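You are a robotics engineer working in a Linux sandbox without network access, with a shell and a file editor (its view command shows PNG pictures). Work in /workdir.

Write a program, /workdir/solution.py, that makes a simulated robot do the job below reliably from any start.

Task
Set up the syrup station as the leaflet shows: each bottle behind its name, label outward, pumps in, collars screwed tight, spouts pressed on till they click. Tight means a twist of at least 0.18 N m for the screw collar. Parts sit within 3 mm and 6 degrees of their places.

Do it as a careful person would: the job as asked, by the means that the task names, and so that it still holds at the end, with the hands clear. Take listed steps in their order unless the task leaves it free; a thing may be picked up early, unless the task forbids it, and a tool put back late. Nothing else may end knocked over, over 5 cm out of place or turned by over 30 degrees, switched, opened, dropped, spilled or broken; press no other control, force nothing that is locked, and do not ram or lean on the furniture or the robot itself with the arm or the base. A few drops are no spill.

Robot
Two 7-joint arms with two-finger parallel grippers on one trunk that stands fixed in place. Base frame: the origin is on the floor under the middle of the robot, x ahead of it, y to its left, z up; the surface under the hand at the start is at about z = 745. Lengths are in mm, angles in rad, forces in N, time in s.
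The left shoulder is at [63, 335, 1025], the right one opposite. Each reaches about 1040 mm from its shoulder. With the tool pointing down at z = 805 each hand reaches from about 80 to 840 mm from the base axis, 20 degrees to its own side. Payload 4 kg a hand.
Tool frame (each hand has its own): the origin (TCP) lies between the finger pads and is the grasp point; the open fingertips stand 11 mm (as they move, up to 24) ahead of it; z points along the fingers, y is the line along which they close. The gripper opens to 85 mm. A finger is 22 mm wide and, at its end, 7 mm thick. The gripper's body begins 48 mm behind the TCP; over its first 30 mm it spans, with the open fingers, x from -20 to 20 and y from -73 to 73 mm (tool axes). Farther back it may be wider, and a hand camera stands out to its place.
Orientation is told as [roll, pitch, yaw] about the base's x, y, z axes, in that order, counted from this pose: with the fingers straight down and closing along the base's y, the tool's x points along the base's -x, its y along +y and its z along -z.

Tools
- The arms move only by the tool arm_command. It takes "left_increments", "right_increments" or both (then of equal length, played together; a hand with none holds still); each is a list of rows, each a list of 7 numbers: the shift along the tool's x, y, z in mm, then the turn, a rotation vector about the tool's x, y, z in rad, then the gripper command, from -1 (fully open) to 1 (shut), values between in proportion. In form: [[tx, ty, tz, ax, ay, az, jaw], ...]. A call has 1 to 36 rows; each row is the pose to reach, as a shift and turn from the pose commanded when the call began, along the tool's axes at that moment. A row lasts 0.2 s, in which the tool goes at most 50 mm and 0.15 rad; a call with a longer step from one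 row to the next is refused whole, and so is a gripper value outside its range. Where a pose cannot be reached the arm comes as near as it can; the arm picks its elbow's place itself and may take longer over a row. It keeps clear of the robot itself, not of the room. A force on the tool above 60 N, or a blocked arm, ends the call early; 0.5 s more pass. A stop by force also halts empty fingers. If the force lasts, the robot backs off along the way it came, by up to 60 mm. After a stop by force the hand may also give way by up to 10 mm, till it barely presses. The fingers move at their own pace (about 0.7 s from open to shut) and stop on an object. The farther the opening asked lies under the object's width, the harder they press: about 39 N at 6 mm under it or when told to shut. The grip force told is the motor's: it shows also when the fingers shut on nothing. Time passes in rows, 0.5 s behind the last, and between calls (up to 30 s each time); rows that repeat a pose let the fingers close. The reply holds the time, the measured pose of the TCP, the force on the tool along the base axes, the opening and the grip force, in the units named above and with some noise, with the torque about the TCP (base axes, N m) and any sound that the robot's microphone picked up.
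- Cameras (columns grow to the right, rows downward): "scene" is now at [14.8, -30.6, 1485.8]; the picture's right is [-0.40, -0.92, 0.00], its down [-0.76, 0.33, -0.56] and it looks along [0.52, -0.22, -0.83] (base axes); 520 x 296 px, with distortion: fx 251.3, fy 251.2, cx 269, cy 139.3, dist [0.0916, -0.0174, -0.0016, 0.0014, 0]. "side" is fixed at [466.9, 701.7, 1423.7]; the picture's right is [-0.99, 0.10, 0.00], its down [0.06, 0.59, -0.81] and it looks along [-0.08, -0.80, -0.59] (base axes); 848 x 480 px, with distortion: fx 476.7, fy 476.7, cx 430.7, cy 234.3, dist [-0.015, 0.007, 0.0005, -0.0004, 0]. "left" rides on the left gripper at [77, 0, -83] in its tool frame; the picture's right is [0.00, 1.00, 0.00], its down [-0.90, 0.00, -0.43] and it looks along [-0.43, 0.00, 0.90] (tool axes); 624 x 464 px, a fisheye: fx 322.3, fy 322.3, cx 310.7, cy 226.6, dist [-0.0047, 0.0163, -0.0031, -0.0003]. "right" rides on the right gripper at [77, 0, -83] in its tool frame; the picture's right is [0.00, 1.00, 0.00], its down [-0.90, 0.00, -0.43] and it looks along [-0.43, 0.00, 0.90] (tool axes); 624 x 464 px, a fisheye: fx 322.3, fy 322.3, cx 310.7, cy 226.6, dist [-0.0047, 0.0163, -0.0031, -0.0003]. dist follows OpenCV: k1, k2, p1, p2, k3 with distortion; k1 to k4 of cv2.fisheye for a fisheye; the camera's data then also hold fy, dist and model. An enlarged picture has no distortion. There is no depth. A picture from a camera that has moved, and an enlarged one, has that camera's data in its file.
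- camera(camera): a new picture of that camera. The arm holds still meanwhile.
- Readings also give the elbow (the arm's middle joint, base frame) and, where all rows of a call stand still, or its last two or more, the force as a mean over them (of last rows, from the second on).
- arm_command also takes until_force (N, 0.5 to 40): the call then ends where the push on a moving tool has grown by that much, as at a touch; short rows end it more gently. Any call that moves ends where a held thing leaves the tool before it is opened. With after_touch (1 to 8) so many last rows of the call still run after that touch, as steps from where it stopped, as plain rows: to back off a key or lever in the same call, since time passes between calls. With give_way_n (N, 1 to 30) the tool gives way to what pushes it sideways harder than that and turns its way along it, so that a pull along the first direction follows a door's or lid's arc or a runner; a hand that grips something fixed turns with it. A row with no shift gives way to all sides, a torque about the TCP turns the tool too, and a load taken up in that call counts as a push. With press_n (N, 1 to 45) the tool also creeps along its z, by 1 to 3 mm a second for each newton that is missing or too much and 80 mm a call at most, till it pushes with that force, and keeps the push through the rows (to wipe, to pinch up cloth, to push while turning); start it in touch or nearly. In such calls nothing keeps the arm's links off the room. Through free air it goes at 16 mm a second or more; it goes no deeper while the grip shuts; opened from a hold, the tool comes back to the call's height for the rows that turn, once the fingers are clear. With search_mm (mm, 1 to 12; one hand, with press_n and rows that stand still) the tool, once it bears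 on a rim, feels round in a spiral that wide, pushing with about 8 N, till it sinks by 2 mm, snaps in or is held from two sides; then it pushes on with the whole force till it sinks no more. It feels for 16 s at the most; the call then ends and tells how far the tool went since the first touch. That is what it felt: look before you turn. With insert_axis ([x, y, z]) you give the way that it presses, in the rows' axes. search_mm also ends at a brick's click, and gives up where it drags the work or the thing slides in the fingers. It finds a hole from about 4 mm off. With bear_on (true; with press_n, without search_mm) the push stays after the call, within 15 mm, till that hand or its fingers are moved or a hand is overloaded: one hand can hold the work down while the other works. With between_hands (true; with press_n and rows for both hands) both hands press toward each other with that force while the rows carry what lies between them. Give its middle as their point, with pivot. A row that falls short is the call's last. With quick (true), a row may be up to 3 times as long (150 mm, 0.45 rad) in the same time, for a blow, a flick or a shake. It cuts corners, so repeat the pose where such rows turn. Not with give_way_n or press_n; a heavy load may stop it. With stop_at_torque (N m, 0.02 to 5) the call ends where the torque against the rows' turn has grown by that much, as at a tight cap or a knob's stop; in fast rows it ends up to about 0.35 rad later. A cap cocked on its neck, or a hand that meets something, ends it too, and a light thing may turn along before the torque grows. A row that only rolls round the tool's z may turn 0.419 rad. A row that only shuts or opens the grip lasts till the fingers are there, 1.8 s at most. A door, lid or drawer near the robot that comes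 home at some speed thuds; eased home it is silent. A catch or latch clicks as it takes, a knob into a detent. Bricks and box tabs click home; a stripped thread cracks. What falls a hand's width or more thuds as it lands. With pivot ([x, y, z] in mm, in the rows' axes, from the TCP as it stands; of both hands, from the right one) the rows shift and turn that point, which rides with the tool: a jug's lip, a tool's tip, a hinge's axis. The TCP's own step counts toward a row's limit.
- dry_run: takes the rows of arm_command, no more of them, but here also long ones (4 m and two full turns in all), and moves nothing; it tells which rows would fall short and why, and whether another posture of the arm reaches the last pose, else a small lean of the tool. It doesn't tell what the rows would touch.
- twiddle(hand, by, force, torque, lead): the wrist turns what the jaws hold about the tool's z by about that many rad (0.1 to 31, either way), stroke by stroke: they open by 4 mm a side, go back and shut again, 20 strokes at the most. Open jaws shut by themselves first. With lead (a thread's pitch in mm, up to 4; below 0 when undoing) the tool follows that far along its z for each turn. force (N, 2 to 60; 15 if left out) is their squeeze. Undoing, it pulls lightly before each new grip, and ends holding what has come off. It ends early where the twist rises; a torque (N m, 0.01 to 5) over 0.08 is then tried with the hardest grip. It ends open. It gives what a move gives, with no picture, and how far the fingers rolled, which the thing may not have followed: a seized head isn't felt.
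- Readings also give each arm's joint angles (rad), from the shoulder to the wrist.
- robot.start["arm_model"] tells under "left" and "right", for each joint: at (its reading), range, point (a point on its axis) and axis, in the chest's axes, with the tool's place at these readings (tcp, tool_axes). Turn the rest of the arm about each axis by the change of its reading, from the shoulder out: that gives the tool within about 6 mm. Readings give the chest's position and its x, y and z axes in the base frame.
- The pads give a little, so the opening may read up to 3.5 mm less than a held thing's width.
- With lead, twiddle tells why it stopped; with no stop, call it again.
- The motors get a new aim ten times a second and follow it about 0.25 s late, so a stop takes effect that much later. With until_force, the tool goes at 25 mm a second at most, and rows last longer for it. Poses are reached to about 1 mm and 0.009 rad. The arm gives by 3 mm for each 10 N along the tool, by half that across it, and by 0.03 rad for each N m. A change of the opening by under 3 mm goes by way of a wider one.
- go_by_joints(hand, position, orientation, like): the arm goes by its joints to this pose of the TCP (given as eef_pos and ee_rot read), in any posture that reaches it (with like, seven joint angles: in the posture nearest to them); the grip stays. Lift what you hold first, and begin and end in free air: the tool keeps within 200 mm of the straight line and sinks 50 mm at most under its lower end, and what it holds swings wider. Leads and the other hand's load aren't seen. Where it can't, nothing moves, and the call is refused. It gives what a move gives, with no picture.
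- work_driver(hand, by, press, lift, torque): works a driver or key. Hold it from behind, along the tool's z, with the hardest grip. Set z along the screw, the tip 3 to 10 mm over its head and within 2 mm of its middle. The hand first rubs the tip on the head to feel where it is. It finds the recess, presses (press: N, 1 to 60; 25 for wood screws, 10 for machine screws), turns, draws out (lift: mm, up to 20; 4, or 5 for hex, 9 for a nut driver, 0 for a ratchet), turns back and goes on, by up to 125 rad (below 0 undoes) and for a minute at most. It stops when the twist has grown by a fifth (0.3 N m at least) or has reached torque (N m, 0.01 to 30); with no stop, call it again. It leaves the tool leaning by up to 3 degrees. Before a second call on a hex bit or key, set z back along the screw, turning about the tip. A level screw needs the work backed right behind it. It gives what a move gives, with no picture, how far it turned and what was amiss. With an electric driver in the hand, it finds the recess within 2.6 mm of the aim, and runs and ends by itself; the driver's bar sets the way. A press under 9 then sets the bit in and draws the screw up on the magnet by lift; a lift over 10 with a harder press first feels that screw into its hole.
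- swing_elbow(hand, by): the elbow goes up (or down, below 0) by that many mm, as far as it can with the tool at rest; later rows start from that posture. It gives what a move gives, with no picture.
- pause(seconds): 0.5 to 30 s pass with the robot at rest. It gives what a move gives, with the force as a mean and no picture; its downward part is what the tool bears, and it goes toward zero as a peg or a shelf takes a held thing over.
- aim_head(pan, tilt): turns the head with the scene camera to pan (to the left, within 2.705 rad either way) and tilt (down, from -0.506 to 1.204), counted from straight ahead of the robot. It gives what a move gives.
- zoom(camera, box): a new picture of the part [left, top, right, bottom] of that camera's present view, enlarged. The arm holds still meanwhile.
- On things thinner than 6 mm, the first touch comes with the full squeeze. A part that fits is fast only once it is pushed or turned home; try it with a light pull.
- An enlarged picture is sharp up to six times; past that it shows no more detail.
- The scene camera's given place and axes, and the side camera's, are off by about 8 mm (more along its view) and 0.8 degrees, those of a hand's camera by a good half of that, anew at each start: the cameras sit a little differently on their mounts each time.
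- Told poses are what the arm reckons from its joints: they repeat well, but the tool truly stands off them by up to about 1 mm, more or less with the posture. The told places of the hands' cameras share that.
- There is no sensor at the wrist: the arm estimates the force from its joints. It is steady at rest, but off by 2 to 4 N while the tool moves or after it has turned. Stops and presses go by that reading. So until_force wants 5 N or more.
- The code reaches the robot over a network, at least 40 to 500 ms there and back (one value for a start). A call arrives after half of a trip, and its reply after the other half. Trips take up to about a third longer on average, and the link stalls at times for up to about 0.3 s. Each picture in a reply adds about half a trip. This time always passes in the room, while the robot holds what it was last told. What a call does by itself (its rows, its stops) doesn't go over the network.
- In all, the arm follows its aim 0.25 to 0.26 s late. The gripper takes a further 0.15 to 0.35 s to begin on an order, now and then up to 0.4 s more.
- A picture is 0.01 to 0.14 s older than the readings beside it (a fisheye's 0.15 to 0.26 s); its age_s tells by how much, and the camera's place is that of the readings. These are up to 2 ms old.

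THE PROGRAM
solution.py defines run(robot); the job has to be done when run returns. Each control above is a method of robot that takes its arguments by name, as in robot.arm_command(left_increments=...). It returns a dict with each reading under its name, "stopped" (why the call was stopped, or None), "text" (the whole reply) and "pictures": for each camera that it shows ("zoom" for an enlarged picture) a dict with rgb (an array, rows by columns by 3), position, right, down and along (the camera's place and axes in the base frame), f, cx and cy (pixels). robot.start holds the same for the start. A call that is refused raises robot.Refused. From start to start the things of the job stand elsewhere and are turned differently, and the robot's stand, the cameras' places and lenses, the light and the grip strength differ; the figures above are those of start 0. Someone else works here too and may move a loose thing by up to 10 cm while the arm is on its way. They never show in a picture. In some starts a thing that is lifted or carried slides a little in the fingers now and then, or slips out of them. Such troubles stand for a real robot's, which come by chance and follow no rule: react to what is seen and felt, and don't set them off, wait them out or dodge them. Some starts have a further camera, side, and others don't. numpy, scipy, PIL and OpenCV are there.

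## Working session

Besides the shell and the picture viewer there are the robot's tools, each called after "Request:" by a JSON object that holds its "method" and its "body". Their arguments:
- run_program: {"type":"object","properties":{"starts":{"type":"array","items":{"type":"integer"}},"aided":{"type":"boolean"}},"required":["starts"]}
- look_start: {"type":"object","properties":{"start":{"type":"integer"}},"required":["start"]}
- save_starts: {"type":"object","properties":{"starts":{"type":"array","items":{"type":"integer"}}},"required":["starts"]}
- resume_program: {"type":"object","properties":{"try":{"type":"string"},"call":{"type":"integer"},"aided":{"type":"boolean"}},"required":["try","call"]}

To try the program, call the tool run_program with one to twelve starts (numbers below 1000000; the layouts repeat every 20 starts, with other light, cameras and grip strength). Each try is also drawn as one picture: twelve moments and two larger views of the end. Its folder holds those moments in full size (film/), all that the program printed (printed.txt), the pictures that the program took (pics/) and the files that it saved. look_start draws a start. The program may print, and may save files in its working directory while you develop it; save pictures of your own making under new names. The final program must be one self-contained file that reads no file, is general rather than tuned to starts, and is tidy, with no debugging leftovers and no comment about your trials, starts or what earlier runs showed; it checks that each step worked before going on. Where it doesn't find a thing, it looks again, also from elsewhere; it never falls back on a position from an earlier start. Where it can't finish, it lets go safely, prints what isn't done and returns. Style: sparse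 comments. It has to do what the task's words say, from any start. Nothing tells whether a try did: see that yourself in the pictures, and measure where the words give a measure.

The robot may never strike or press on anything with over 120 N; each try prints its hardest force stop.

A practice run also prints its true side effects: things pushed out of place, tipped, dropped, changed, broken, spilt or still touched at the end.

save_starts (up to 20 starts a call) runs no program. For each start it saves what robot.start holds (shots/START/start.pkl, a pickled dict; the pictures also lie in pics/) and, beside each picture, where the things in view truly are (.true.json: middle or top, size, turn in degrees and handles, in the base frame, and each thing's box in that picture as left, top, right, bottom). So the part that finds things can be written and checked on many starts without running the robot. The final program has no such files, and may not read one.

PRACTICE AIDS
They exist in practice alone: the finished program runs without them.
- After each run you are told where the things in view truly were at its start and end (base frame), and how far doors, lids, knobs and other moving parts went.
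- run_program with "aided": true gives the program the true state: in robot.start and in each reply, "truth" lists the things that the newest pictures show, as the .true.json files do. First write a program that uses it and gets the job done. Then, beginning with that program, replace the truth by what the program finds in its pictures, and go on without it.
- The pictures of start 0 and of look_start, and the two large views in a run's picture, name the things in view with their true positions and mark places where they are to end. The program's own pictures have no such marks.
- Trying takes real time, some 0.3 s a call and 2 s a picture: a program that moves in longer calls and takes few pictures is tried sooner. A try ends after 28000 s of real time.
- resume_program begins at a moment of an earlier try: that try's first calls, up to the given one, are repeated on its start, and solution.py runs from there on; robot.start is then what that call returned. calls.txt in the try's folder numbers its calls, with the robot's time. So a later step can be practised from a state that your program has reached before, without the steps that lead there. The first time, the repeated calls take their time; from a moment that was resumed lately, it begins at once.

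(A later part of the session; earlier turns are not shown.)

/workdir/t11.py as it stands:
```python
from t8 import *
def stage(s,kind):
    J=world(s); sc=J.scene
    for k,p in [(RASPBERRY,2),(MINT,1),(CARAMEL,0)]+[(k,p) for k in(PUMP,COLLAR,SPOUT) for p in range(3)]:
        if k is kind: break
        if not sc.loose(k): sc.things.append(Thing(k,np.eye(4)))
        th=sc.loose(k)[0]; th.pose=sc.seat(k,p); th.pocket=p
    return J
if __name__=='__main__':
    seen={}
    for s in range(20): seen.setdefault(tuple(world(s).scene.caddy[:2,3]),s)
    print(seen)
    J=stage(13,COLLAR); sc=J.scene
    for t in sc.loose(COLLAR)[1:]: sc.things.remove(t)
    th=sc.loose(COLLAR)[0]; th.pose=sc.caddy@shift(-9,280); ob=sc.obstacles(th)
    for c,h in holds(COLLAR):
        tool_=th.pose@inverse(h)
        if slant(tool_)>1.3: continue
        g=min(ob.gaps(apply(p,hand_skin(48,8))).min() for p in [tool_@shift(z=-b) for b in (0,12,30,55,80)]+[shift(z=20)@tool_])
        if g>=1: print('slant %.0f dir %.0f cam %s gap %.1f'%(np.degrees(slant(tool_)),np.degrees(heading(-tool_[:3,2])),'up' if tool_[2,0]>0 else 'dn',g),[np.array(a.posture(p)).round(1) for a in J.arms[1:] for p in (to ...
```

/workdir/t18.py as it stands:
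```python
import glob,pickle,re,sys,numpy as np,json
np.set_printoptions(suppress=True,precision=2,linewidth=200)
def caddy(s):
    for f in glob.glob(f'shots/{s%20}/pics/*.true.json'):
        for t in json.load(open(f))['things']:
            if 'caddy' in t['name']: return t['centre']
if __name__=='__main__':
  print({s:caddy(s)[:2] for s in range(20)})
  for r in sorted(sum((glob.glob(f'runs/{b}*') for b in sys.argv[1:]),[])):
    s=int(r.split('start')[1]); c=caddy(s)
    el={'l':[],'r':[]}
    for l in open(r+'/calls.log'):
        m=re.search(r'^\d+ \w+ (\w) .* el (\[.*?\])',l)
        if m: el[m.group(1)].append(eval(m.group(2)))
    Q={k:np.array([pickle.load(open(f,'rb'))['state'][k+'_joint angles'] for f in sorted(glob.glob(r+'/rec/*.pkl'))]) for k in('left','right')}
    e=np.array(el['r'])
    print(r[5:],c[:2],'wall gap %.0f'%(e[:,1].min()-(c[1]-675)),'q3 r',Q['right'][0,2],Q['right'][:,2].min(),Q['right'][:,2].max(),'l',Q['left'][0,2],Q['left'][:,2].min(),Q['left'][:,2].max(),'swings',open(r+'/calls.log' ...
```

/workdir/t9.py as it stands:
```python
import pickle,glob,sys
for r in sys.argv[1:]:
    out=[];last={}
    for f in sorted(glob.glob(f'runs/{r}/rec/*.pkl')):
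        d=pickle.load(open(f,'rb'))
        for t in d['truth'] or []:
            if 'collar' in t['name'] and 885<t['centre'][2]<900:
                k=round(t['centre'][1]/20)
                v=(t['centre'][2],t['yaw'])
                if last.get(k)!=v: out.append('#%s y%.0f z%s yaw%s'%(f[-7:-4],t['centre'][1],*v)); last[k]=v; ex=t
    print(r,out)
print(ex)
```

Request:
{"method": "run_program", "body": {"starts": [101,104,110,111,112,113,114,115,116,117], "aided": true}}

```text
start 101: the program ran to its end; ended at 1163 s after 567 calls; force stops 0; side effects: none; picture: runs/024_start101/film.png
truly, at the start (base frame, mm): caramel syrup bottle middle [499.0, 156.0, 822.0], turned 124.0 degrees; syrup pump middle [625.0, -320.0, 845.0], turned -90.0 degrees; mint syrup bottle middle [598.0, 72.0, 822.0], turned 151.0 degrees; syrup pump middle [625.0, -375.0, 845.0], turned -90.0 degrees; raspberry syrup bottle middle [465.0, 65.0, 822.0], turned -85.0 degrees; syrup pump middle [625.0, -430.0, 845.0], turned -90.0 degrees; screw collar middle [530.0, -295.0, 766.0], turned -90.0 degrees; pump spout middle [445.0, -295.0, 768.0], turned -90.0 degrees; screw collar middle [530.0, -363.0, 766.0], turned -90.0 degrees; pump spout middle [455.0, -382.0, 768.0], turned 83.0 degrees; screw collar middle [530.0, -431.0, 766.0], turned -90.0 degrees; pump spout middle [435.0, -443.0, 768.0], turned -128.0 degrees; teal parts board middle [535.0, -125.0, 814.0], turned -90.0 degrees; syrup caddy middle [575.0, -125.0, 775.0], turned -90.0 degrees
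truly, at the end (base frame, mm): caramel syrup bottle middle [575.0, -45.0, 830.0], turned -92.0 degrees; syrup pump middle [574.0, -44.0, 857.0], turned -102.0 degrees; mint syrup bottle middle [575.0, -125.0, 830.0], turned -92.0 degrees; syrup pump middle [574.0, -125.0, 857.0], turned -105.0 degrees; raspberry syrup bottle middle [574.0, -205.0, 830.0], turned -92.0 degrees; syrup pump middle [574.0, -205.0, 857.0], turned -89.0 degrees; screw collar middle [575.0, -45.0, 891.0], turned -83.0 degrees; pump spout middle [559.0, -44.0, 938.0], turned -90.0 degrees; screw collar middle [575.0, -125.0, 891.0], turned 4.0 degrees; pump spout middle [559.0, -126.0, 938.0], turned -88.0 degrees; screw collar middle [574.0, -205.0, 891.0], turned -124.0 degrees; pump spout middle [558.0, -206.0, 938.0], turned -89.0 degrees
The syrup station is set up.

start 104: the program ran to its end; ended at 874 s after 461 calls; force stops 0; side effects: none; picture: runs/024_start104/film.png
truly, at the start (base frame, mm): caramel syrup bottle middle [515.0, 160.0, 822.0], turned -82.0 degrees; syrup pump middle [625.0, -320.0, 845.0], turned -90.0 degrees; mint syrup bottle middle [610.0, 80.0, 822.0], turned -102.0 degrees; syrup pump middle [625.0, -375.0, 845.0], turned -90.0 degrees; raspberry syrup bottle middle [478.0, 53.0, 822.0], turned 69.0 degrees; syrup pump middle [625.0, -430.0, 845.0], turned -90.0 degrees; screw collar middle [530.0, -295.0, 766.0], turned -90.0 degrees; pump spout middle [445.0, -295.0, 768.0], turned -90.0 degrees; screw collar middle [530.0, -363.0, 766.0], turned -90.0 degrees; pump spout middle [445.0, -363.0, 768.0], turned -90.0 degrees; screw collar middle [511.0, -426.0, 766.0], turned -90.0 degrees; pump spout middle [445.0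, -431.0, 768.0], turned -90.0 degrees; syrup caddy middle [575.0, -125.0, 775.0], turned -90.0 degrees; teal parts board middle [535.0, -125.0, 814.0], turned -90.0 degrees; syrup station leaflet middle [860.0, 116.0, 878.0], turned -93.0 degrees
truly, at the end (base frame, mm): caramel syrup bottle middle [575.0, -46.0, 830.0], turned -92.0 degrees; syrup pump middle [575.0, -45.0, 857.0], turned -83.0 degrees; mint syrup bottle middle [575.0, -125.0, 830.0], turned -92.0 degrees; syrup pump middle [575.0, -125.0, 857.0], turned -88.0 degrees; raspberry syrup bottle middle [575.0, -205.0, 830.0], turned -90.0 degrees; syrup pump middle [574.0, -204.0, 857.0], turned -87.0 degrees; screw collar middle [575.0, -46.0, 891.0], turned -23.0 degrees; pump spout middle [560.0, -45.0, 938.0], turned -89.0 degrees; screw collar middle [575.0, -125.0, 891.0], turned 7.0 degrees; pump spout middle [560.0, -125.0, 938.0], turned -89.0 degrees; screw collar middle [575.0, -205.0, 891.0], turned -110.0 degrees; pump spout middle [559.0, -205.0, 938.0], turned -90.0 degrees
The syrup station is set up.

start 110: the program ran to its end; ended at 959 s after 421 calls; force stops 0; side effects: none; picture: runs/024_start110/film.png
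truly, at the start (base frame, mm): caramel syrup bottle middle [465.0, 360.0, 822.0], turned -82.0 degrees; syrup pump middle [575.0, -120.0, 845.0], turned -90.0 degrees; mint syrup bottle middle [560.0, 280.0, 822.0], turned -102.0 degrees; syrup pump middle [575.0, -175.0, 845.0], turned -90.0 degrees; raspberry syrup bottle middle [415.0, 265.0, 822.0], turned -85.0 degrees; syrup pump middle [575.0, -230.0, 845.0], turned -90.0 degrees; screw collar middle [480.0, -95.0, 766.0], turned -90.0 degrees; pump spout middle [395.0, -95.0, 768.0], turned -90.0 degrees; screw collar middle [497.0, -176.0, 766.0], turned 104.0 degrees; pump spout middle [396.0, -162.0, 768.0], turned 121.0 degrees; screw collar middle [492.0, -241.0, 766.0], turned -128.0 degrees; pump spout middle [395.0, -231.0, 768.0], turned -90.0 degrees; syrup caddy middle [525.0, 75.0, 775.0], turned -90.0 degrees; teal parts board middle [485.0, 75.0, 814.0], turned -90.0 degrees
truly, at the end (base frame, mm): caramel syrup bottle middle [525.0, 155.0, 830.0], turned -92.0 degrees; syrup pump middle [526.0, 155.0, 857.0], turned -94.0 degrees; mint syrup bottle middle [526.0, 75.0, 830.0], turned -90.0 degrees; syrup pump middle [526.0, 75.0, 857.0], turned -92.0 degrees; raspberry syrup bottle middle [525.0, -5.0, 830.0], turned -90.0 degrees; syrup pump middle [526.0, -5.0, 857.0], turned -88.0 degrees; screw collar middle [525.0, 155.0, 891.0], turned -39.0 degrees; pump spout middle [510.0, 155.0, 938.0], turned -90.0 degrees; screw collar middle [526.0, 75.0, 891.0], turned 92.0 degrees; pump spout middle [511.0, 75.0, 938.0], turned -89.0 degrees; screw collar middle [525.0, -5.0, 891.0], turned -137.0 degrees; pump spout middle [510.0, -5.0, 938.0], turned -89.0 degrees
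The syrup station is set up.

start 111: the program ran to its end; ended at 519 s after 210 calls; force stops 0; side effects: none; picture: runs/024_start111/film.png
truly, at the start (base frame, mm): caramel syrup bottle middle [521.0, 140.0, 822.0], turned -32.0 degrees; syrup pump middle [625.0, -320.0, 845.0], turned -90.0 degrees; mint syrup bottle middle [610.0, 80.0, 822.0], turned -102.0 degrees; syrup pump middle [625.0, -375.0, 845.0], turned -90.0 degrees; raspberry syrup bottle middle [465.0, 65.0, 822.0], turned -85.0 degrees; syrup pump middle [625.0, -430.0, 845.0], turned -90.0 degrees; screw collar middle [530.0, -295.0, 766.0], turned -90.0 degrees; pump spout middle [445.0, -295.0, 768.0], turned -90.0 degrees; screw collar middle [530.0, -363.0, 766.0], turned -90.0 degrees; pump spout middle [445.0, -363.0, 768.0], turned -90.0 degrees; screw collar middle [530.0, -431.0, 766.0], turned -90.0 degrees; pump spout middle [445.0, -431.0, 768.0], turned -90.0 degrees; syrup caddy middle [575.0, -125.0, 775.0], turned -90.0 degrees; teal parts board middle [535.0, -125.0, 814.0], turned -90.0 degrees; syrup station leaflet middle [870.0, 37.0, 878.0], turned -90.0 degrees
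truly, at the end (base frame, mm): caramel syrup bottle middle [576.0, -44.0, 830.0], turned -90.0 degrees; syrup pump middle [576.0, -45.0, 857.0], turned -86.0 degrees; mint syrup bottle middle [576.0, -125.0, 830.0], turned -90.0 degrees; syrup pump middle [576.0, -125.0, 857.0], turned -85.0 degrees; raspberry syrup bottle middle [575.0, -205.0, 830.0], turned -90.0 degrees; syrup pump middle [625.0, -430.0, 845.0], turned -90.0 degrees; screw collar middle [530.0, -295.0, 766.0], turned -90.0 degrees; pump spout middle [445.0, -295.0, 768.0], turned -90.0 degrees; screw collar middle [530.0, -363.0, 766.0], turned -90.0 degrees; pump spout middle [445.0, -363.0, 768.0], turned -90.0 degrees; screw collar middle [530.0, -431.0, 766.0], turned -90.0 degrees; pump spout middle [445.0, -431.0, 768.0], turned -90.0 degrees; syrup station leaflet middle [870.0, 37.0, 878.0], turned -90.0 degrees
Not done: fit the pump of the raspberry bottle; fit the collar of the

start 112: the program ran to its end; ended at 816 s after 405 calls; force stops 0; side effects: none; picture: runs/024_start112/film.png
truly, at the start (base frame, mm): caramel syrup bottle middle [465.0, 310.0, 822.0], turned -82.0 degrees; syrup pump middle [575.0, -170.0, 845.0], turned -90.0 degrees; mint syrup bottle middle [577.0, 212.0, 822.0], turned 115.0 degrees; syrup pump middle [575.0, -225.0, 845.0], turned -90.0 degrees; raspberry syrup bottle middle [397.0, 212.0, 822.0], turned -59.0 degrees; syrup pump middle [575.0, -280.0, 845.0], turned -90.0 degrees; screw collar middle [480.0, -145.0, 766.0], turned -90.0 degrees; pump spout middle [395.0, -145.0, 768.0], turned -90.0 degrees; screw collar middle [480.0, -213.0, 766.0], turned -90.0 degrees; pump spout middle [395.0, -213.0, 768.0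], turned -90.0 degrees; screw collar middle [480.0, -281.0, 766.0], turned -90.0 degrees; pump spout middle [395.0, -281.0, 768.0], turned -90.0 degrees; syrup caddy middle [525.0, 25.0, 775.0], turned -90.0 degrees; teal parts board middle [485.0, 25.0, 814.0], turned -90.0 degrees; syrup station leaflet middle [773.0, 173.0, 878.0], turned -89.0 degrees
truly, at the end (base frame, mm): caramel syrup bottle middle [525.0, 105.0, 830.0], turned -92.0 degrees; syrup pump middle [526.0, 104.0, 857.0], turned -99.0 degrees; mint syrup bottle middle [525.0, 25.0, 830.0], turned -92.0 degrees; syrup pump middle [525.0, 25.0, 857.0], turned -93.0 degrees; raspberry syrup bottle middle [525.0, -55.0, 830.0], turned -92.0 degrees; syrup pump middle [524.0, -55.0, 857.0], turned -89.0 degrees; screw collar middle [525.0, 105.0, 891.0], turned -119.0 degrees; pump spout middle [510.0, 104.0, 938.0], turned -91.0 degrees; screw collar middle [525.0, 25.0, 891.0], turned -119.0 degrees; pump spout middle [510.0, 25.0, 938.0], turned -90.0 degrees; screw collar middle [525.0, -55.0, 891.0], turned -146.0 degrees; pump spout middle [509.0, -56.0, 938.0], turned -89.0 degrees
The syrup station is set up.

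start 113: the program ran to its end; ended at 1047 s after 488 calls; force stops 0; side effects: none; picture: runs/024_start113/film.png
truly, at the start (base frame, mm): caramel syrup bottle middle [433.0, 188.0, 822.0], turned 84.0 degrees; syrup pump middle [525.0, -270.0, 845.0], turned -90.0 degrees; mint syrup bottle middle [510.0, 130.0, 822.0], turned -102.0 degrees; syrup pump middle [525.0, -325.0, 845.0], turned -90.0 degrees; raspberry syrup bottle middle [365.0, 115.0, 822.0], turned -85.0 degrees; syrup pump middle [525.0, -380.0, 845.0], turned -90.0 degrees; screw collar middle [422.0, -239.0, 766.0], turned -30.0 degrees; pump spout middle [345.0, -245.0, 768.0], turned -90.0 degrees; screw collar middle [430.0, -313.0, 766.0], turned -90.0 degrees; pump spout middle [345.0, -313.0, 768.0], turned -90.0 degrees; screw collar middle [430.0, -381.0, 766.0], turned -90.0 degrees; pump spout middle [368.0, -378.0, 768.0], turned 48.0 degrees; syrup caddy middle [475.0, -75.0, 775.0], turned -90.0 degrees; teal parts board middle [435.0, -75.0, 814.0], turned -90.0 degrees
truly, at the end (base frame, mm): caramel syrup bottle middle [476.0, 6.0, 830.0], turned -92.0 degrees; syrup pump middle [476.0, 6.0, 857.0], turned -102.0 degrees; mint syrup bottle middle [475.0, -74.0, 830.0], turned -91.0 degrees; syrup pump middle [476.0, -74.0, 857.0], turned -89.0 degrees; raspberry syrup bottle middle [475.0, -155.0, 830.0], turned -92.0 degrees; syrup pump middle [475.0, -154.0, 857.0], turned -87.0 degrees; screw collar middle [476.0, 6.0, 891.0], turned -56.0 degrees; pump spout middle [461.0, 5.0, 938.0], turned -89.0 degrees; screw collar middle [475.0, -74.0, 891.0], turned -65.0 degrees; pump spout middle [461.0, -75.0, 938.0], turned -90.0 degrees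; screw collar middle [475.0, -155.0, 891.0], turned -84.0 degrees; pump spout middle [460.0, -153.0, 938.0], turned -92.0 degrees
The syrup station is set up.

start 114: the program ran to its end; ended at 909 s after 456 calls; force stops 0; side effects: none; picture: runs/024_start114/film.png
truly, at the start (base frame, mm): caramel syrup bottle middle [465.0, 210.0, 822.0], turned -82.0 degrees; syrup pump middle [575.0, -270.0, 845.0], turned -90.0 degrees; mint syrup bottle middle [560.0, 130.0, 822.0], turned -102.0 degrees; syrup pump middle [575.0, -325.0, 845.0], turned -90.0 degrees; raspberry syrup bottle middle [415.0, 115.0, 822.0], turned -85.0 degrees; syrup pump middle [575.0, -380.0, 845.0], turned -90.0 degrees; screw collar middle [480.0, -245.0, 766.0], turned -90.0 degrees; pump spout middle [395.0, -245.0, 768.0], turned -90.0 degrees; screw collar middle [480.0, -313.0, 766.0], turned -90.0 degrees; pump spout middle [395.0, -313.0, 768.0], turned -90.0 degrees; screw collar middle [480.0, -381.0, 766.0], turned -90.0 degrees; pump spout middle [395.0, -381.0, 768.0], turned -90.0 degrees; syrup caddy middle [525.0, -75.0, 775.0], turned -90.0 degrees; teal parts board middle [485.0, -75.0, 814.0], turned -90.0 degrees
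truly, at the end (base frame, mm): caramel syrup bottle middle [525.0, 5.0, 830.0], turned -92.0 degrees; syrup pump middle [526.0, 5.0, 857.0], turned -94.0 degrees; mint syrup bottle middle [525.0, -75.0, 830.0], turned -92.0 degrees; syrup pump middle [525.0, -75.0, 857.0], turned -96.0 degrees; raspberry syrup bottle middle [524.0, -155.0, 830.0], turned -90.0 degrees; syrup pump middle [525.0, -156.0, 857.0], turned -92.0 degrees; screw collar middle [525.0, 5.0, 891.0], turned -89.0 degrees; pump spout middle [510.0, 5.0, 938.0], turned -89.0 degrees; screw collar middle [525.0, -75.0, 891.0], turned -83.0 degrees; pump spout middle [509.0, -75.0, 938.0], turned -89.0 degrees; screw collar middle [524.0, -155.0, 891.0], turned -93.0 degrees; pump spout middle [509.0, -156.0, 938.0], turned -89.0 degrees
The syrup station is set up.

start 115: the program ran to its end; ended at 852 s after 440 calls; force stops 0; side effects: none; picture: runs/024_start115/film.png
truly, at the start (base frame, mm): caramel syrup bottle middle [365.0, 360.0, 822.0], turned -82.0 degrees; syrup pump middle [475.0, -120.0, 845.0], turned -90.0 degrees; mint syrup bottle middle [460.0, 280.0, 822.0], turned -102.0 degrees; syrup pump middle [475.0, -175.0, 845.0], turned -90.0 degrees; raspberry syrup bottle middle [315.0, 265.0, 822.0], turned -85.0 degrees; syrup pump middle [475.0, -230.0, 845.0], turned -90.0 degrees; screw collar middle [380.0, -95.0, 766.0], turned -90.0 degrees; pump spout middle [295.0, -95.0, 768.0], turned -90.0 degrees; screw collar middle [380.0, -163.0, 766.0], turned -90.0 degrees; pump spout middle [295.0, -163.0, 768.0], turned -90.0 degrees; screw collar middle [368.0, -249.0, 766.0], turned -64.0 degrees; pump spout middle [295.0, -231.0,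 768.0], turned -90.0 degrees; syrup caddy middle [425.0, 75.0, 775.0], turned -90.0 degrees; teal parts board middle [385.0, 75.0, 814.0], turned -90.0 degrees; syrup station leaflet middle [691.0, 257.0, 878.0], turned -92.0 degrees
truly, at the end (base frame, mm): caramel syrup bottle middle [425.0, 155.0, 830.0], turned -92.0 degrees; syrup pump middle [425.0, 154.0, 857.0], turned -97.0 degrees; mint syrup bottle middle [425.0, 75.0, 830.0], turned -92.0 degrees; syrup pump middle [425.0, 75.0, 857.0], turned -84.0 degrees; raspberry syrup bottle middle [425.0, -5.0, 830.0], turned -91.0 degrees; syrup pump middle [425.0, -6.0, 857.0], turned -90.0 degrees; screw collar middle [425.0, 155.0, 891.0], turned -121.0 degrees; pump spout middle [410.0, 155.0, 938.0], turned -90.0 degrees; screw collar middle [425.0, 75.0, 891.0], turned -82.0 degrees; pump spout middle [410.0, 75.0, 938.0], turned -90.0 degrees; screw collar middle [425.0, -5.0, 891.0], turned -84.0 degrees; pump spout middle [410.0, -6.0, 938.0], turned -89.0 degrees
The syrup station is set up.

start 116: the program ran to its end; ended at 800 s after 429 calls; force stops 0; side effects: none; picture: runs/024_start116/film.png
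truly, at the start (base frame, mm): caramel syrup bottle middle [567.0, 376.0, 822.0], turned 41.0 degrees; syrup pump middle [675.0, -120.0, 845.0], turned -90.0 degrees; mint syrup bottle middle [660.0, 280.0, 822.0], turned -102.0 degrees; syrup pump middle [675.0, -175.0, 845.0], turned -90.0 degrees; raspberry syrup bottle middle [515.0, 265.0, 822.0], turned -85.0 degrees; syrup pump middle [675.0, -230.0, 845.0], turned -90.0 degrees; screw collar middle [580.0, -95.0, 766.0], turned -90.0 degrees; pump spout middle [518.0, -86.0, 768.0], turned -52.0 degrees; screw collar middle [580.0, -163.0, 766.0], turned -90.0 degrees; pump spout middle [495.0, -163.0, 768.0], turned -90.0 degrees; screw collar middle [565.0, -240.0, 766.0], turned 158.0 degrees; pump spout middle [495.0, -231.0, 768.0], turned -90.0 degrees; syrup caddy middle [625.0, 75.0, 775.0], turned -90.0 degrees; teal parts board middle [585.0, 75.0, 814.0], turned -90.0 degrees
truly, at the end (base frame, mm): caramel syrup bottle middle [626.0, 155.0, 830.0], turned -92.0 degrees; syrup pump middle [626.0, 154.0, 857.0], turned -94.0 degrees; mint syrup bottle middle [626.0, 75.0, 830.0], turned -91.0 degrees; syrup pump middle [626.0, 74.0, 857.0], turned -92.0 degrees; raspberry syrup bottle middle [626.0, -5.0, 830.0], turned -91.0 degrees; syrup pump middle [626.0, -5.0, 857.0], turned -34.0 degrees; screw collar middle [626.0, 155.0, 891.0], turned -61.0 degrees; pump spout middle [611.0, 155.0, 938.0], turned -91.0 degrees; screw collar middle [626.0, 75.0, 891.0], turned -17.0 degrees; pump spout middle [611.0, 75.0, 938.0], turned -90.0 degrees; screw collar middle [626.0, -5.0, 891.0], turned 170.0 degrees; pump spout middle [611.0, -5.0, 938.0], turned -90.0 degrees
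The syrup station is set up.

start 117: the program ran to its end; ended at 886 s after 397 calls; force stops 0; side effects: none; picture: runs/024_start117/film.png
truly, at the start (base frame, mm): caramel syrup bottle middle [450.0, 313.0, 822.0], turned 147.0 degrees; syrup pump middle [575.0, -170.0, 845.0], turned -90.0 degrees; mint syrup bottle middle [559.0, 243.0, 822.0], turned 86.0 degrees; syrup pump middle [575.0, -225.0, 845.0], turned -90.0 degrees; raspberry syrup bottle middle [415.0, 215.0, 822.0], turned -85.0 degrees; syrup pump middle [575.0, -280.0, 845.0], turned -90.0 degrees; screw collar middle [480.0, -145.0, 766.0], turned -90.0 degrees; pump spout middle [395.0, -145.0, 768.0], turned -90.0 degrees; screw collar middle [480.0, -213.0, 766.0], turned -90.0 degrees; pump spout middle [395.0, -213.0, 768.0], turned -90.0 degrees; screw collar middle [483.0, -296.0, 766.0], turned -141.0 degrees; pump spout middle [417.0, -297.0, 768.0], turned -23.0 degrees; syrup caddy middle [525.0, 25.0, 775.0], turned -90.0 degrees; teal parts board middle [485.0, 25.0, 814.0], turned -90.0 degrees; syrup station leaflet middle [788.0, 298.0, 878.0], turned -90.0 degrees
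truly, at the end (base frame, mm): caramel syrup bottle middle [526.0, 105.0, 830.0], turned -92.0 degrees; syrup pump middle [525.0, 105.0, 857.0], turned -98.0 degrees; mint syrup bottle middle [526.0, 25.0, 830.0], turned -92.0 degrees; syrup pump middle [526.0, 25.0, 857.0], turned -98.0 degrees; raspberry syrup bottle middle [525.0, -55.0, 830.0], turned -92.0 degrees; syrup pump middle [526.0, -55.0, 857.0], turned -89.0 degrees; screw collar middle [526.0, 105.0, 891.0], turned -99.0 degrees; pump spout middle [510.0, 105.0, 938.0], turned -90.0 degrees; screw collar middle [526.0, 25.0, 891.0], turned -103.0 degrees; pump spout middle [510.0, 25.0, 938.0], turned -90.0 degrees; screw collar middle [525.0, -55.0, 891.0], turned -140.0 degrees; pump spout middle [510.0, -55.0, 938.0], turned -89.0 degrees
The syrup station is set up.
```

```bash
cd /workdir; ./sm 024 6; grep -c leant runs/024*/calls.log | tr '\n' ' '; python t18.py 024 | tail -10 | cut -c1-50; grep -E "PRINT" runs/024*/log.txt | cut -c6-160; tail -42 runs/024_start111/log.txt | sed -E 's/ \(\(.{60,}\)\)\)? / /; s/ +/ /g' | cut -c1-140
```

```text
== 024_start101 grip 42.3 END t 1163.0 calls 567 cpu 80.219976577 MB 288
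#61-69 t148 take : a bottle has been moved
#273-338 t666 screw (coll[ 575. -206.  882.]) SETBACK it is not tight yet
#368-435 t881 screw (coll[ 574. -125.  882.]) SETBACK it is not tight yet
PRINT The syrup station is set up.
  slide #144 cara 0.81 [-1.1 -0.5 95.9] d [-0.8 -0.1  6.2] [ 0.1 -0.4 -0. ] err [-0.1 -0.5  0.8] yaw 0.4 tilt 0
  slide #146 cara 0.68 [-1.1  0.6 99.7] d [-0.   1.1  3.8] [-0.1 -0.5 -0. ] err [1.4 0.7 0.7] yaw 0.3 tilt 0
== 024_start104 grip 41.7 END t 873.8 calls 461 cpu 81.663029142 MB 322
PRINT The syrup station is set up.
  slide #84 rasp 0.62 [-4.9 -0.9 90. ] d [-3.2  0.1 -0. ] [ 0.5 -2.2 -0. ] err [ 0.2  0.6 -0.1] yaw -0.4 tilt 0
  slide #86 rasp 0.81 [-1.2 -0.  89.6] d [ 3.7  0.8 -0.4] [-0.5  2.2 -0. ] err [-0.4 -0.3  0.2] yaw -0.4 tilt 0
== 024_start110 grip 33.4 END t 958.0 calls 421 cpu 73.504203082 MB 267
PRINT The syrup station is set up.
  slide #239 coll 0.90 [ 1.8  0.  20.2] d [ 0.5 -0.1 -4.7] [-0.  -0.5 -0. ] err [0.  1.1 1. ] yaw -0.0 tilt 0
  slide #411 spou 0.82 [ 0.6 -1.4 30.5] d [-0.2 -0.4 -0.6] [4.2 0.4 0.4] err [-0.3 -0.1  0.9] yaw -0.8 tilt 4
== 024_start111 grip 21.5 END t 519.1 calls 210 cpu 475.525691404 MB 410
#205-210 t519 take : the pump is no longer where it was
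#210-210 t519 hunt : there is no clear way for the left hand
#210-210 t519 hunt : there is no clear way for the left hand
#210-210 t519 hunt : there is no clear way for the left hand
#210-210 t519 hunt : there is no clear way for the left hand
#210-210 t519 hunt : there is no clear way for the left hand
PRINT Not done: fit the pump of the raspberry bottle; fit the collar of the caramel bottle; fit the collar of the mint bottle; fit
== 024_start112 grip 29.6 END t 815.9 calls 405 cpu 74.409728635 MB 268
#86-92 t180 take : a bottle has been moved
PRINT The syrup station is set up.
== 024_start113 grip 21.4 END t 1046.5 calls 488 cpu 78.503535875 MB 266
PRINT The syrup station is set up.
  slide #128 cara 0.68 [ 1.   0.5 89.5] d [ 4.3 -0.9  0.2] [ 0.5  2.2 -0.3] err [ 0.5  0.7 -0.5] yaw 0.5 tilt 4
  slide #251 coll 0.82 [ 1.3  1.2 22.1] d [ 0.6  0.3 -1. ] [-0.  7.  0.] err [-1.1  0.9  0.4] yaw 0.0 tilt 7
  slide #259 coll 0.84 [ 2.2  0.7 20.2] d [ 0.6 -0.3 -1.6] [0.  8.9 0. ] err [-0.9  0.8  0.1] yaw 0.0 tilt 9
  slide #267 coll 0.81 [ 0.8  1.2 18.6] d [-1.2  0.4 -0.9] [0.9 5.7 0.1] err [-0.7 -0.  -0.1] yaw 0.0 tilt 6
== 024_start114 grip 42.4 END t 908.8 calls 456 cpu 75.467644348 MB 268
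PRINT The syrup station is set up.
  slide #204 coll 0.91 [-0.9  0.7 20.1] d [-0.3  0.2 -4.9] [-0.6 -1.3  0. ] err [-0.7  1.8  0.1] yaw -0.0 tilt 1
== 024_start115 grip 25.4 END t 851.9 calls 440 cpu 78.745552759 MB 268
PRINT The syrup station is set up.
== 024_start116 grip 29.6 END t 800.0 calls 429 cpu 78.021692063 MB 268
PRINT The syrup station is set up.
  slide #121 cara 0.62 [-4.   0.8 90.9] d [-3.6  0.5  0.8] [-0.  -2.1 -0. ] err [ 0.3 -1.5 -0.6] yaw 0.1 tilt 0
  slide #123 cara 0.70 [ 1.7  0.6 89.5] d [ 5.7 -0.1 -1.4] [-0.5  3.7  0. ] err [ 0.7 -0.5  1.4] yaw 0.4 tilt 2
== 024_start117 grip 29.4 END t 885.1 calls 397 cpu 69.273327523 MB 267
PRINT The syrup station is set up.
  slide #154 pump 0.72 [-1.   0.1 30.6] d [-1.4  0.2  3.1] [ 0.1  2.7 -0. ] err [ 0.3 -0.3 -3.6] yaw -0.0 tilt 0
  slide #387 spou 0.77 [-1.   2.4 30.4] d [-1.   0.2 -1.7] [-4.7 -1.   1.6] err [ 1.1 -1.7 -0.9] yaw -0.8 tilt 6
runs/024_start101/calls.log:0 runs/024_start104/calls.log:0 runs/024_start110/calls.log:0 runs/024_start111/calls.log:0 runs/024_start112/calls.log:0 runs/024_start113/calls.log:0 runs/024_start114/calls.log:0 runs/024_start115/calls.log:0 runs/024_start116/calls.log:0 runs/024_start117/calls.log:0 024_start101 [575.0, -125.0] wall gap 322 q3 r 1.0
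024_start104 [575.0, -125.0] wall gap 290 q3 r 1.0
024_start110 [525.0, 75.0] wall gap 274 q3 r -0.68
024_start111 [575.0, -125.0] wall gap 382 q3 r 1.0
024_start112 [525.0, 25.0] wall gap 293 q3 r -1.54
024_start113 [475.0, -75.0] wall gap 215 q3 r 1.09
024_start114 [525.0, -75.0] wall gap 273 q3 r 1.31
024_start115 [425.0, 75.0] wall gap 210 q3 r -0.81
024_start116 [625.0, 75.0] wall gap 244 q3 r -0.91
024_start117 [525.0, 25.0] wall gap 272 q3 r -1.15
024_start101/log.txt:PRINT Could not fit the raspberry bottle: a bottle has been moved.
024_start101/log.txt:PRINT Could not tighten the collar of the raspberry bottle: it is not tight yet.
024_start101/log.txt:PRINT Could not tighten the collar of the mint bottle: it is not tight yet.
024_start101/log.txt:PRINT The syrup station is set up.
024_start104/log.txt:PRINT The syrup station is set up.
024_start110/log.txt:PRINT The syrup station is set up.
024_start111/log.txt:PRINT Could not fit the pump of the raspberry bottle: it cannot be reached.
024_start111/log.txt:PRINT Could not fit the pump of the raspberry bottle: the pump is no longer where it was.
024_start111/log.txt:PRINT Could not fit the pump of the raspberry bottle: there is no clear way for the left hand.
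024_start111/log.txt:PRINT Could not fit the pump of the raspberry bottle: there is no clear way for the left hand.
024_start111/log.txt:PRINT Could not fit the pump of the raspberry bottle: there is no clear way for the left hand.
024_start111/log.txt:PRINT Could not fit the pump of the raspberry bottle: there is no clear way for the left hand.
024_start111/log.txt:PRINT Could not fit the pump of the raspberry bottle: there is no clear way for the left hand.
024_start111/log.txt:PRINT Could not draw the hand back: there is no clear way for the left hand.
024_start111/log.txt:PRINT Not done: fit the pump of the raspberry bottle; fit the collar of the caramel bottle; fit the collar of the mint bottle; fit the
024_start112/log.txt:PRINT Could not fit the mint bottle: a bottle has been moved.
024_start112/log.txt:PRINT The syrup station is set up.
024_start113/log.txt:PRINT The syrup station is set up.
024_start114/log.txt:PRINT The syrup station is set up.
024_start115/log.txt:PRINT The syrup station is set up.
024_start116/log.txt:PRINT The syrup station is set up.
024_start117/log.txt:PRINT The syrup station is set up.
 fallen#187 pump 0.34 [ 368.2 -297.9 741.8]/97 err [-203.4 -135.5 -110.3] yaw -0.0 tilt 0
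 fallen#187 pump 0.35 [ 384.7 -191.4 761.2]/86 err [-193. -28.5 -98.4] yaw -0.0 tilt 0
 fallen#187 pump 0.36 [ 371.9 -293.1 746.5]/94 err [-201.1 -130.3 -107.5] yaw -0.0 tilt 0
 near#195 pump 0.28 moved [ 1.5 -0.5 0. ] err [ -1.6 -81.1 -0.1] yaw -0.0 tilt 0
 fallen#195 pump 0.34 [ 544.1 -235.2 787.1]/135 err [-32.2 -83.2 -43.2] yaw -0.0 tilt 0
 fallen#195 pump 0.48 [ 653.7 -244. 796.4]/90 err [ 39.7 -118.6 -60.5] yaw 0.0 tilt 0
 fallen#195 pump 0.58 [544.5 -89.8 797.7]/86 err [-30.4 -2.7 -61.9] yaw -0.0 tilt 0
 fallen#195 pump 0.36 [541.9 -71.2 802.9]/80 err [-36.8 16.5 -60.7] yaw -0.0 tilt 0
 fallen#195 pump 0.40 [ 340.9 -365.2 745.7]/89 err [-284.4 102.8 -99.6] yaw 0.0 tilt 0
 near#205 pump 0.00 moved [-3. -3. 0.] err [ -3. -82.6 -0.3] yaw -0.0 tilt 0
 fallen#205 pump 0.32 [543.2 -15.4 760.6]/14 err [ -30.7 20.4 -133.2] yaw -0.0 tilt 0
 fallen#205 pump 0.30 [614. -19.2 751.9]/30 err [ 42.2 6.9 -137.8] yaw -0.0 tilt 0
 fallen#205 pump 0.56 [777.4 196.3 751.4]/88 err [ 202.1 203.4 -106.7] yaw -0.0 tilt 0
 fallen#205 pump 0.59 [777.2 183. 751.9]/89 err [ 201.5 190. -105.7] yaw 0.0 tilt 0
 fallen#205 pump 0.45 [817.8 179.7 805.4]/122 err [273.9 228.6 -31.6] yaw 0.0 tilt 0
 fallen#205 pump 0.47 [ 560.3 -179.8 886.1]/54 err [-20.6 -24.5 6.8] yaw 0.0 tilt 0
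 fallen#205 pump 0.81 [834.2 241.1 864.8]/29 err [239.6 286.1 -25.3] yaw 0.0 tilt 0
 found#205 pump [834.2 241.1 861.2]/29 err [239.6 286.1 -29. ] yaw 0.0 tilt 0
#179-205 t484 hunt ((pump)) cpu 329.6
#205-205 t484 plan (pump[834. 241. 861.] ((0 [ 576. -204.6 894.7]/0))) -> (l [-13.3 0. 27.3]/130 15 [ 0. 80. 138.]/0) cpu 0.9
 near#210 pump 0.21 moved [ 9.3 -11.3 0. ] err [249. 276.1 -29. ] yaw 0.0 tilt 0
#205-210 t519 take (pump[834. 241. 861.] l [-13.3 0. 27.3]/130 15) SETBACK the pump is no longer where it was
#179-210 t519 install (((pump 2))) SETBACK the pump is no longer where it was
PRINT Could not fit the pump of the raspberry bottle: the pump is no longer where it was.
#210-210 t519 hunt ((pump)) SETBACK there is no clear way for the left hand
#210-210 t519 install (((pump 2))) SETBACK there is no clear way for the left hand
PRINT Could not fit the pump of the raspberry bottle: there is no clear way for the left hand.
#210-210 t519 hunt ((pump)) SETBACK there is no clear way for the left hand
#210-210 t519 install (((pump 2))) SETBACK there is no clear way for the left hand
PRINT Could not fit the pump of the raspberry bottle: there is no clear way for the left hand.
#210-210 t519 hunt ((pump)) SETBACK there is no clear way for the left hand
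#210-210 t519 install (((pump 2))) SETBACK there is no clear way for the left hand
PRINT Could not fit the pump of the raspberry bottle: there is no clear way for the left hand.
#210-210 t519 hunt ((pump)) SETBACK there is no clear way for the left hand
#210-210 t519 install (((pump 2))) SETBACK there is no clear way for the left hand
PRINT Could not fit the pump of the raspberry bottle: there is no clear way for the left hand.
#210-210 t519 hunt ((pump)) SETBACK there is no clear way for the left hand
#210-210 t519 install (((pump 2))) SETBACK there is no clear way for the left hand
PRINT Could not fit the pump of the raspberry bottle: there is no clear way for the left hand.
PRINT Could not draw the hand back: there is no clear way for the left hand.
PRINT Not done: fit the pump of the raspberry bottle; fit the collar of the caramel bottle; fit the collar of the mint bottle; fit the colla
END t 519.1 calls 210 cpu 475.525691404 MB 410
```

```bash
cd /workdir && for r in runs/024*; do echo -n "$(basename $r): "; grep -E "stroke|collar_depth" $r/log.txt | sed -E 's/.*collar_depth.*-> (\S+) cpu.*/[\1]/; s/.*stroke.*-> (\S+) cpu.*/\1/' | tr '\n' ' ' | sed 's/0\././g'; echo; done
```

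```text
024_start101: [.55] .02 .03 -.05 .09 -.01 .20 .09 .05 .07 .20 .18 -.04 [6.74] [7.20] .12 .24 .08 .06 .21 [6.75] [.98] -.01 -.02 -.01 .20 .00 .05 .13 .11 .00 .04 .20 .26 [6.94] [6.97] .11 .15 .22 .18 .04 .07 .32 [6.58] [.48] -.02 -.09 -.02 .23 .09 .22 [6.21] 
024_start104: [.85] .02 .05 -.08 .15 .36 .03 .11 .47 [6.91] [.69] -.11 -.02 -.02 .24 .11 .13 .23 [7.16] [1.58] -.16 -.04 -.02 -.04 .08 .15 .14 .22 .30 [6.40] 
024_start110: [.73] -.05 .06 .01 .32 .38 [7.00] [.55] .07 .04 .14 .37 .07 .18 .16 .42 [7.19] [.21] -.09 .05 .03 .51 .26 [7.09] 
024_start111: 
024_start112: [.67] -.09 -.01 .03 .36 .15 .32 [7.21] [.56] .03 .13 .02 .19 .24 .28 [6.86] [.57] .06 -.04 .01 .22 .25 [6.79] 
024_start113: [.44] .07 -.01 -.04 .33 .01 .13 .14 .35 [6.71] [.22] -.03 .05 .06 .24 .11 .21 [6.64] [.49] .05 .03 .01 .05 .21 .27 .17 .20 .16 .25 [6.83] 
024_start114: [.66] .02 .02 -.08 .07 .22 .22 [6.56] [.52] -.02 .06 .10 .09 .12 .16 .28 .18 .03 .10 .26 [6.87] [.69] -.04 .06 .05 .01 .39 .05 .14 .26 [6.70] 
024_start115: [1.31] .15 .23 -.16 .34 [6.80] [1.38] -.09 -.02 .07 .43 .23 [6.93] [.47] .00 .00 -.03 .07 .19 .26 .11 .31 [6.14] 
024_start116: [.94] -.05 .06 .18 .51 .19 .32 [7.12] [1.09] .08 -.09 .04 .23 .16 .22 [7.11] [.95] -.03 -.01 -.01 .39 .41 [7.53] 
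024_start117: [.46] -.04 -.14 .01 .44 .19 .25 [6.66] [.74] .15 -.01 -.15 .21 .16 .51 .08 .07 .66 [6.58] [.96] .04 .06 .07 .19 .23 .68 [7.26] 
```

```bash
cd /workdir && python t9.py 024_start101 024_start113 024_start115 024_start117 | cut -c1-1500; grep -n "plan\|found#\|relay" runs/024_start111/log.txt | sed -E 's/ \(\(.{60,}\)\)\)? / /; s/ +/ /g' | cut -c1-150 | grep -v "plan (pump\[[0-9. -]* 7[0-9][0-9]\." | head -40
```

```text
024_start101 ['#236 y-46 z897.0 yaw-67.0', '#256 y-124 z897.0 yaw22.0', '#273 y-206 z897.0 yaw-106.0', '#338 y-46 z897.0 yaw-68.0', '#338 y-205 z891.0 yaw-123.0', '#368 y-205 z891.0 yaw-124.0', '#435 y-125 z891.0 yaw5.0', '#438 y-124 z891.0 yaw6.0', '#475 y-125 z891.0 yaw4.0', '#511 y-45 z891.0 yaw-83.0']
024_start113 ['#231 y6 z897.0 yaw-34.0', '#300 y-74 z897.0 yaw-47.0', '#316 y-155 z897.0 yaw-64.0', '#352 y-155 z891.0 yaw-84.0', '#356 y-74 z897.0 yaw-45.0', '#382 y-75 z891.0 yaw-65.0', '#428 y6 z891.0 yaw-56.0']
024_start115 ['#222 y155 z897.0 yaw-102.0', '#263 y75 z897.0 yaw-64.0', '#280 y-5 z897.0 yaw-66.0', '#300 y-5 z891.0 yaw-84.0', '#326 y75 z891.0 yaw-82.0', '#365 y155 z891.0 yaw-121.0']
024_start117 ['#202 y106 z897.0 yaw-75.0', '#222 y25 z897.0 yaw-78.0', '#239 y-55 z897.0 yaw-117.0', '#268 y-55 z891.0 yaw-140.0', '#310 y25 z891.0 yaw-103.0', '#342 y105 z891.0 yaw-100.0', '#360 y105 z891.0 yaw-99.0']
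{'name': 'screw collar', 'centre': [526.0, 105.0, 891.0], 'size': [36.0, 36.0, 18.0], 'yaw': -99.0, 'tilt': 0, 'foot_top_z': [882.0, 900.0]}
3: found#20 mint [610.7 80.1 757.6]/0 err [0.7 0.1 0.6] yaw -91.7 tilt 0
4: found#20 cara [521.8 141.2 757.6]/0 err [0.8 1.2 0.6] yaw 179.8 tilt 0
6: found#28 pump [ 623.9 -375.9 882.9]/0 err [-1.1 -0.9 -0.1] yaw -0.0 tilt 0
7: found#28 coll [ 529.3 -294.4 756.9]/0 err [-0.7 0.6 -0.1] yaw -0.0 tilt 0
8: found#28 coll [ 528.6 -362.6 756.9]/0 err [-1.4 0.4 -0.1] yaw -0.0 tilt 0
9: found#28 coll [ 528.6 -431.5 756.9]/0 err [-1.4 -0.5 -0.1] yaw 0.0 tilt 0
10: found#28 spou [ 459.2 -294.2 756.9]/0 err [-0.5 0.7 -0.1] yaw 0.1 tilt 0
11: found#28 spou [ 458.8 -362.6 756.9]/0 err [-0.9 0.5 -0.1] yaw -0.6 tilt 0
12: found#28 spou [ 458.4 -431. 756.9]/0 err [-1.3 0.5 -0.1] yaw -2.1 tilt 0
13: found#31 pump [ 624.5 -320.2 882.9]/0 err [-0.5 -0.2 -0.1] yaw 0.0 tilt 0
22: found#34 pump [613.9 -40.8 776.9]/86 err [-10.2 241.3 -70.9] yaw 0.0 tilt 0
25: found#49 rasp [466.3 65.5 757.4]/0 err [1.3 0.5 0.4] yaw -179.6 tilt 0
37:#65-65 t158 plan (rasp[467. 66. 757.] ((0 [ 576. -204.6 764.7]/0))) -> (r [ 0. 0. 90.1]/180 48 [ 0. 80. 8.]/0) cpu 0.5
53:#96-96 t214 plan (mint[611. 81. 757.] ((0 [ 576. -124.6 764.7]/0))) -> (l [-14.7 0. 90.5]/170 48 [0. 0. 8.]/0) cpu 0.1
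67:#118-118 t246 plan (cara[522. 141. 757.] ((0 [576. -44.6 764.7]/0))) -> (l [ 0. 0. 90.1]/180 48 [ 0. -80. 8.]/0) cpu 0.1
88:#140-140 t281 plan (pump[ 628. -319. 883.] ((0 [576. -44.6 894.7]/0))) -> (r [ 0. 0. 27.9]/180 15 [ 0. -80. 138.]/0) cpu 0.3
103:#160-160 t316 plan (pump[ 624. -376. 883.] ((0 [ 573.5 -125.6 894.9]/0))) -> (r [ 0. 0. 27.9]/180 15 [ 0. 0. 138.]/0) cpu 0.4
134:#179-179 t348 relay (pump[614. -41. 777.] [ 572.9 -205.6 894.9]/0) -> False cpu 13.5
161: found#205 pump [834.2 241.1 861.2]/29 err [239.6 286.1 -29. ] yaw 0.0 tilt 0
163:#205-205 t484 plan (pump[834. 241. 861.] ((0 [ 576. -204.6 894.7]/0))) -> (l [-13.3 0. 27.3]/130 15 [ 0. 80. 138.]/0) cpu 0.9
```

```bash
cd /workdir && sed -n 13,24p runs/024_start111/log.txt | cut -c1-130; cat t2.py; cat mont.py; ls runs/024_start111/rec | head -30 | tr '\n' ' '; cat t13.py t14.py | head -60
```

```text
     found#31 pump [ 624.5 -320.2  882.9]/0 err [-0.5 -0.2 -0.1] yaw 0.0 tilt 0
     near#34 pump 0.10 moved [-3.5  1.9  0. ] err [-54.4 276.2  11.9] yaw -0.0 tilt 0
     near#34 pump 0.19 moved [ 3.7 -0.1  0. ] err [-47.9 194.3  11.9] yaw 0.0 tilt 0
     near#34 pump 0.16 moved [ 1.  -3.3  0. ] err [-51.1 111.1  11.9] yaw -0.0 tilt 0
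     fallen#34 pump 0.40 [ 540.4 -112.5  796.6]/89 err [-85.7 169.5 -48.9] yaw 0.0 tilt 0
     fallen#34 pump 0.46 [ 540.  -111.9  796. ]/88 err [-85.7 170.1 -50. ] yaw 0.0 tilt 0
     fallen#34 pump 0.34 [ 540.2 -101.3  800.6]/104 err [-83.8 181.9 -35. ] yaw 0.0 tilt 0
     fallen#34 pump 0.64 [608.8 -93.7 778.6]/81 err [-15.7 188.7 -72.1] yaw 0.0 tilt 0
     fallen#34 pump 0.70 [613.9 -40.8 776.9]/86 err [-10.2 241.3 -70.9] yaw 0.0 tilt 0
     found#34 pump [613.9 -40.8 776.9]/86 err [-10.2 241.3 -70.9] yaw 0.0 tilt 0
#25-34 t72 hunt ((pump))  cpu 88.7
#7-34 t72 calibrate (r)  cpu 95.7
from t1 import *
FIX=pickle.load(open('fix.pkl','rb'))
FREE=np.diag([5,5,5,.05,.05,.2])
def old(n,cam): return View(pickle.load(open(f'runs/004_start1/{n}.pkl','rb')),FIX['009_start1',cam][0])
def P(x,y,z,yaw): return shift(x,y,z)@turn(z=np.radians(yaw-90))
if __name__=='__main__':
    ims=[]
    for n,p in (('spout',P(455,-382,757,83)@shift(-15.5)),('spout2',P(445,-295,757,-90)@shift(-15.5)),('spout3',P(445,-295,757,-90)@shift(-15.5))):
        v=old(n,'right'); q=refine(SPOUT,p,[v],FREE); print(step_of(inverse(p)@q)); ims.append(draw(v,[(SPOUT,q)],gain=2.5))
    v=old('collar','right'); p=P(530,-363,757,0); q=refine(COLLAR,p,[v],FREE); print(step_of(inverse(p)@q)); ims.append(draw(v,[(COLLAR,q)]))
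    for n in ('bottle','bottle3'):
        v=old(n,'left'); p=P(465,65,757,-85); q=refine(BOTTLE,p,[v],FREE/3); print(step_of(inverse(p)@q)); ims.append(draw(v,[(BOTTLE,q),([LIQUID,Solid(square(22,88,5),UP)],q)]))
    sheet(ims,3,624)
def truepose(t):
    n=t['name']; c=t['centre']; p=P(c[0],c[1],c[2],t['yaw'])
    return p@(shift(-15.5,0,-11) if 'spout' in n else shift(z=-9) if 'collar' in n else shift(z=-65) if 'bottle' in n else shift(z=38))
def view_of(d):
    f,w,c=FIX[d['run'],d['cam']]; return mkview(d,f,w)
def target(d,name):
    return min((truepose(t) for t in d['truth'] if name in t['name']),key=lambda p:norm((p-tool(d))[:2,3]))
def state(run,n=9999):
    f=[f for f in sorted(glob.glob(f'runs/{run}/rec/state_*.st')) if int(f[-6:-3])<=n]
    return pickle.load(open(f[-1],'rb'))
def rec(run,n,st=None):
    d=pickle.load(open(f'runs/{run}/rec/{n:03d}.pkl','rb')); d['pic']['rgb']=cv2.imdecode(d['pic']['rgb'],1)[:,:,::-1].copy()
    a=(st or state(run))['arms'][d['cam']=='right']; return d,mkview(d,a[0],a[2])
import sys
from PIL import Image, ImageDraw
out,cols,size=sys.argv[1],int(sys.argv[2]),int(sys.argv[3]); fs=sys.argv[4:]
rot=size<0; size=abs(size)
ims=[Image.open(f).convert('RGB') for f in fs]
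ims=[i.resize((size,int(size*i.height/i.width)),Image.LANCZOS) for i in ims]
if rot: ims=[i.rotate(180) for i in ims]
h=max(i.height for i in ims)
W=Image.new('RGB',(size*cols,h*((len(ims)+cols-1)//cols)))
for k,i in enumerate(ims):
    ImageDraw.Draw(i).text((2,2),fs[k][-28:],fill=(255,255,0))
    W.paste(i,((k%cols)*size,(k//cols)*h))
W.save(out)
001.pkl 002.pkl 006.pkl 007.pkl 010.pkl 011.pkl 015.pkl 016.pkl 019.pkl 020.pkl 028.pkl 031.pkl 034.pkl 039.pkl 040.pkl 043.pkl 044.pkl 048.pkl 049.pkl 058.pkl 061.pkl 065.pkl 072.pkl 073.pkl 077.pkl 079.pkl 081.pkl 083.pkl 085.pkl 090.pkl from t11 import *
kind={'c':COLLAR,'s':SPOUT}[sys.argv[1]]
for s in map(int,sys.argv[2:]):
    J=stage(s,kind); sc=J.scene; print(s,sc.caddy[:2,3])
    for p,t in enumerate(sc.loose(kind)[1:]): t.pose=sc.seat(kind,p); t.pocket=p
    for t,y in zip(sc.loose(SPOUT),(170,238,306)): t.pose=sc.caddy@shift(115,y)
    th=sc.loose(kind)[0]
    for x in (-55,-40,-25,-10,5,20,45,75):
        out=[]
        for y in (140,165,190,220,250,280,310,335):
            th.pose=sc.caddy@shift(x,y)
            if sc.obstacles(th).gaps(apply(th.pose@shift(z=1),kind.skin)).min()<0: out.append('  . '); continue
            pl=J.plan(th,sc.seat(kind,2))
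            out.append('NONE' if pl is None else '%s%3.0f'%(pl[0].side[0],np.degrees(slant(th.pose@inverse(pl[1])))))
        print('%4d'%x,' '.join(out),flush=True)
from t2 import *
ims=[];L=[]
for run,tag in (('015_start7','drop2'),('015_start12','drop1')):
    for d in load(run,tag):
        if d['pic']['rgb'].shape[0]!=464 or d['pic'].get('model')!='fisheye': ims.append(d['pic']['rgb']*1.2); L.append((d['n'],d['pic']['rgb'].shape,round(d['pic']['f'])))
        if len(ims)%6==0: break
sheet(ims,4,440,labels=L)
```

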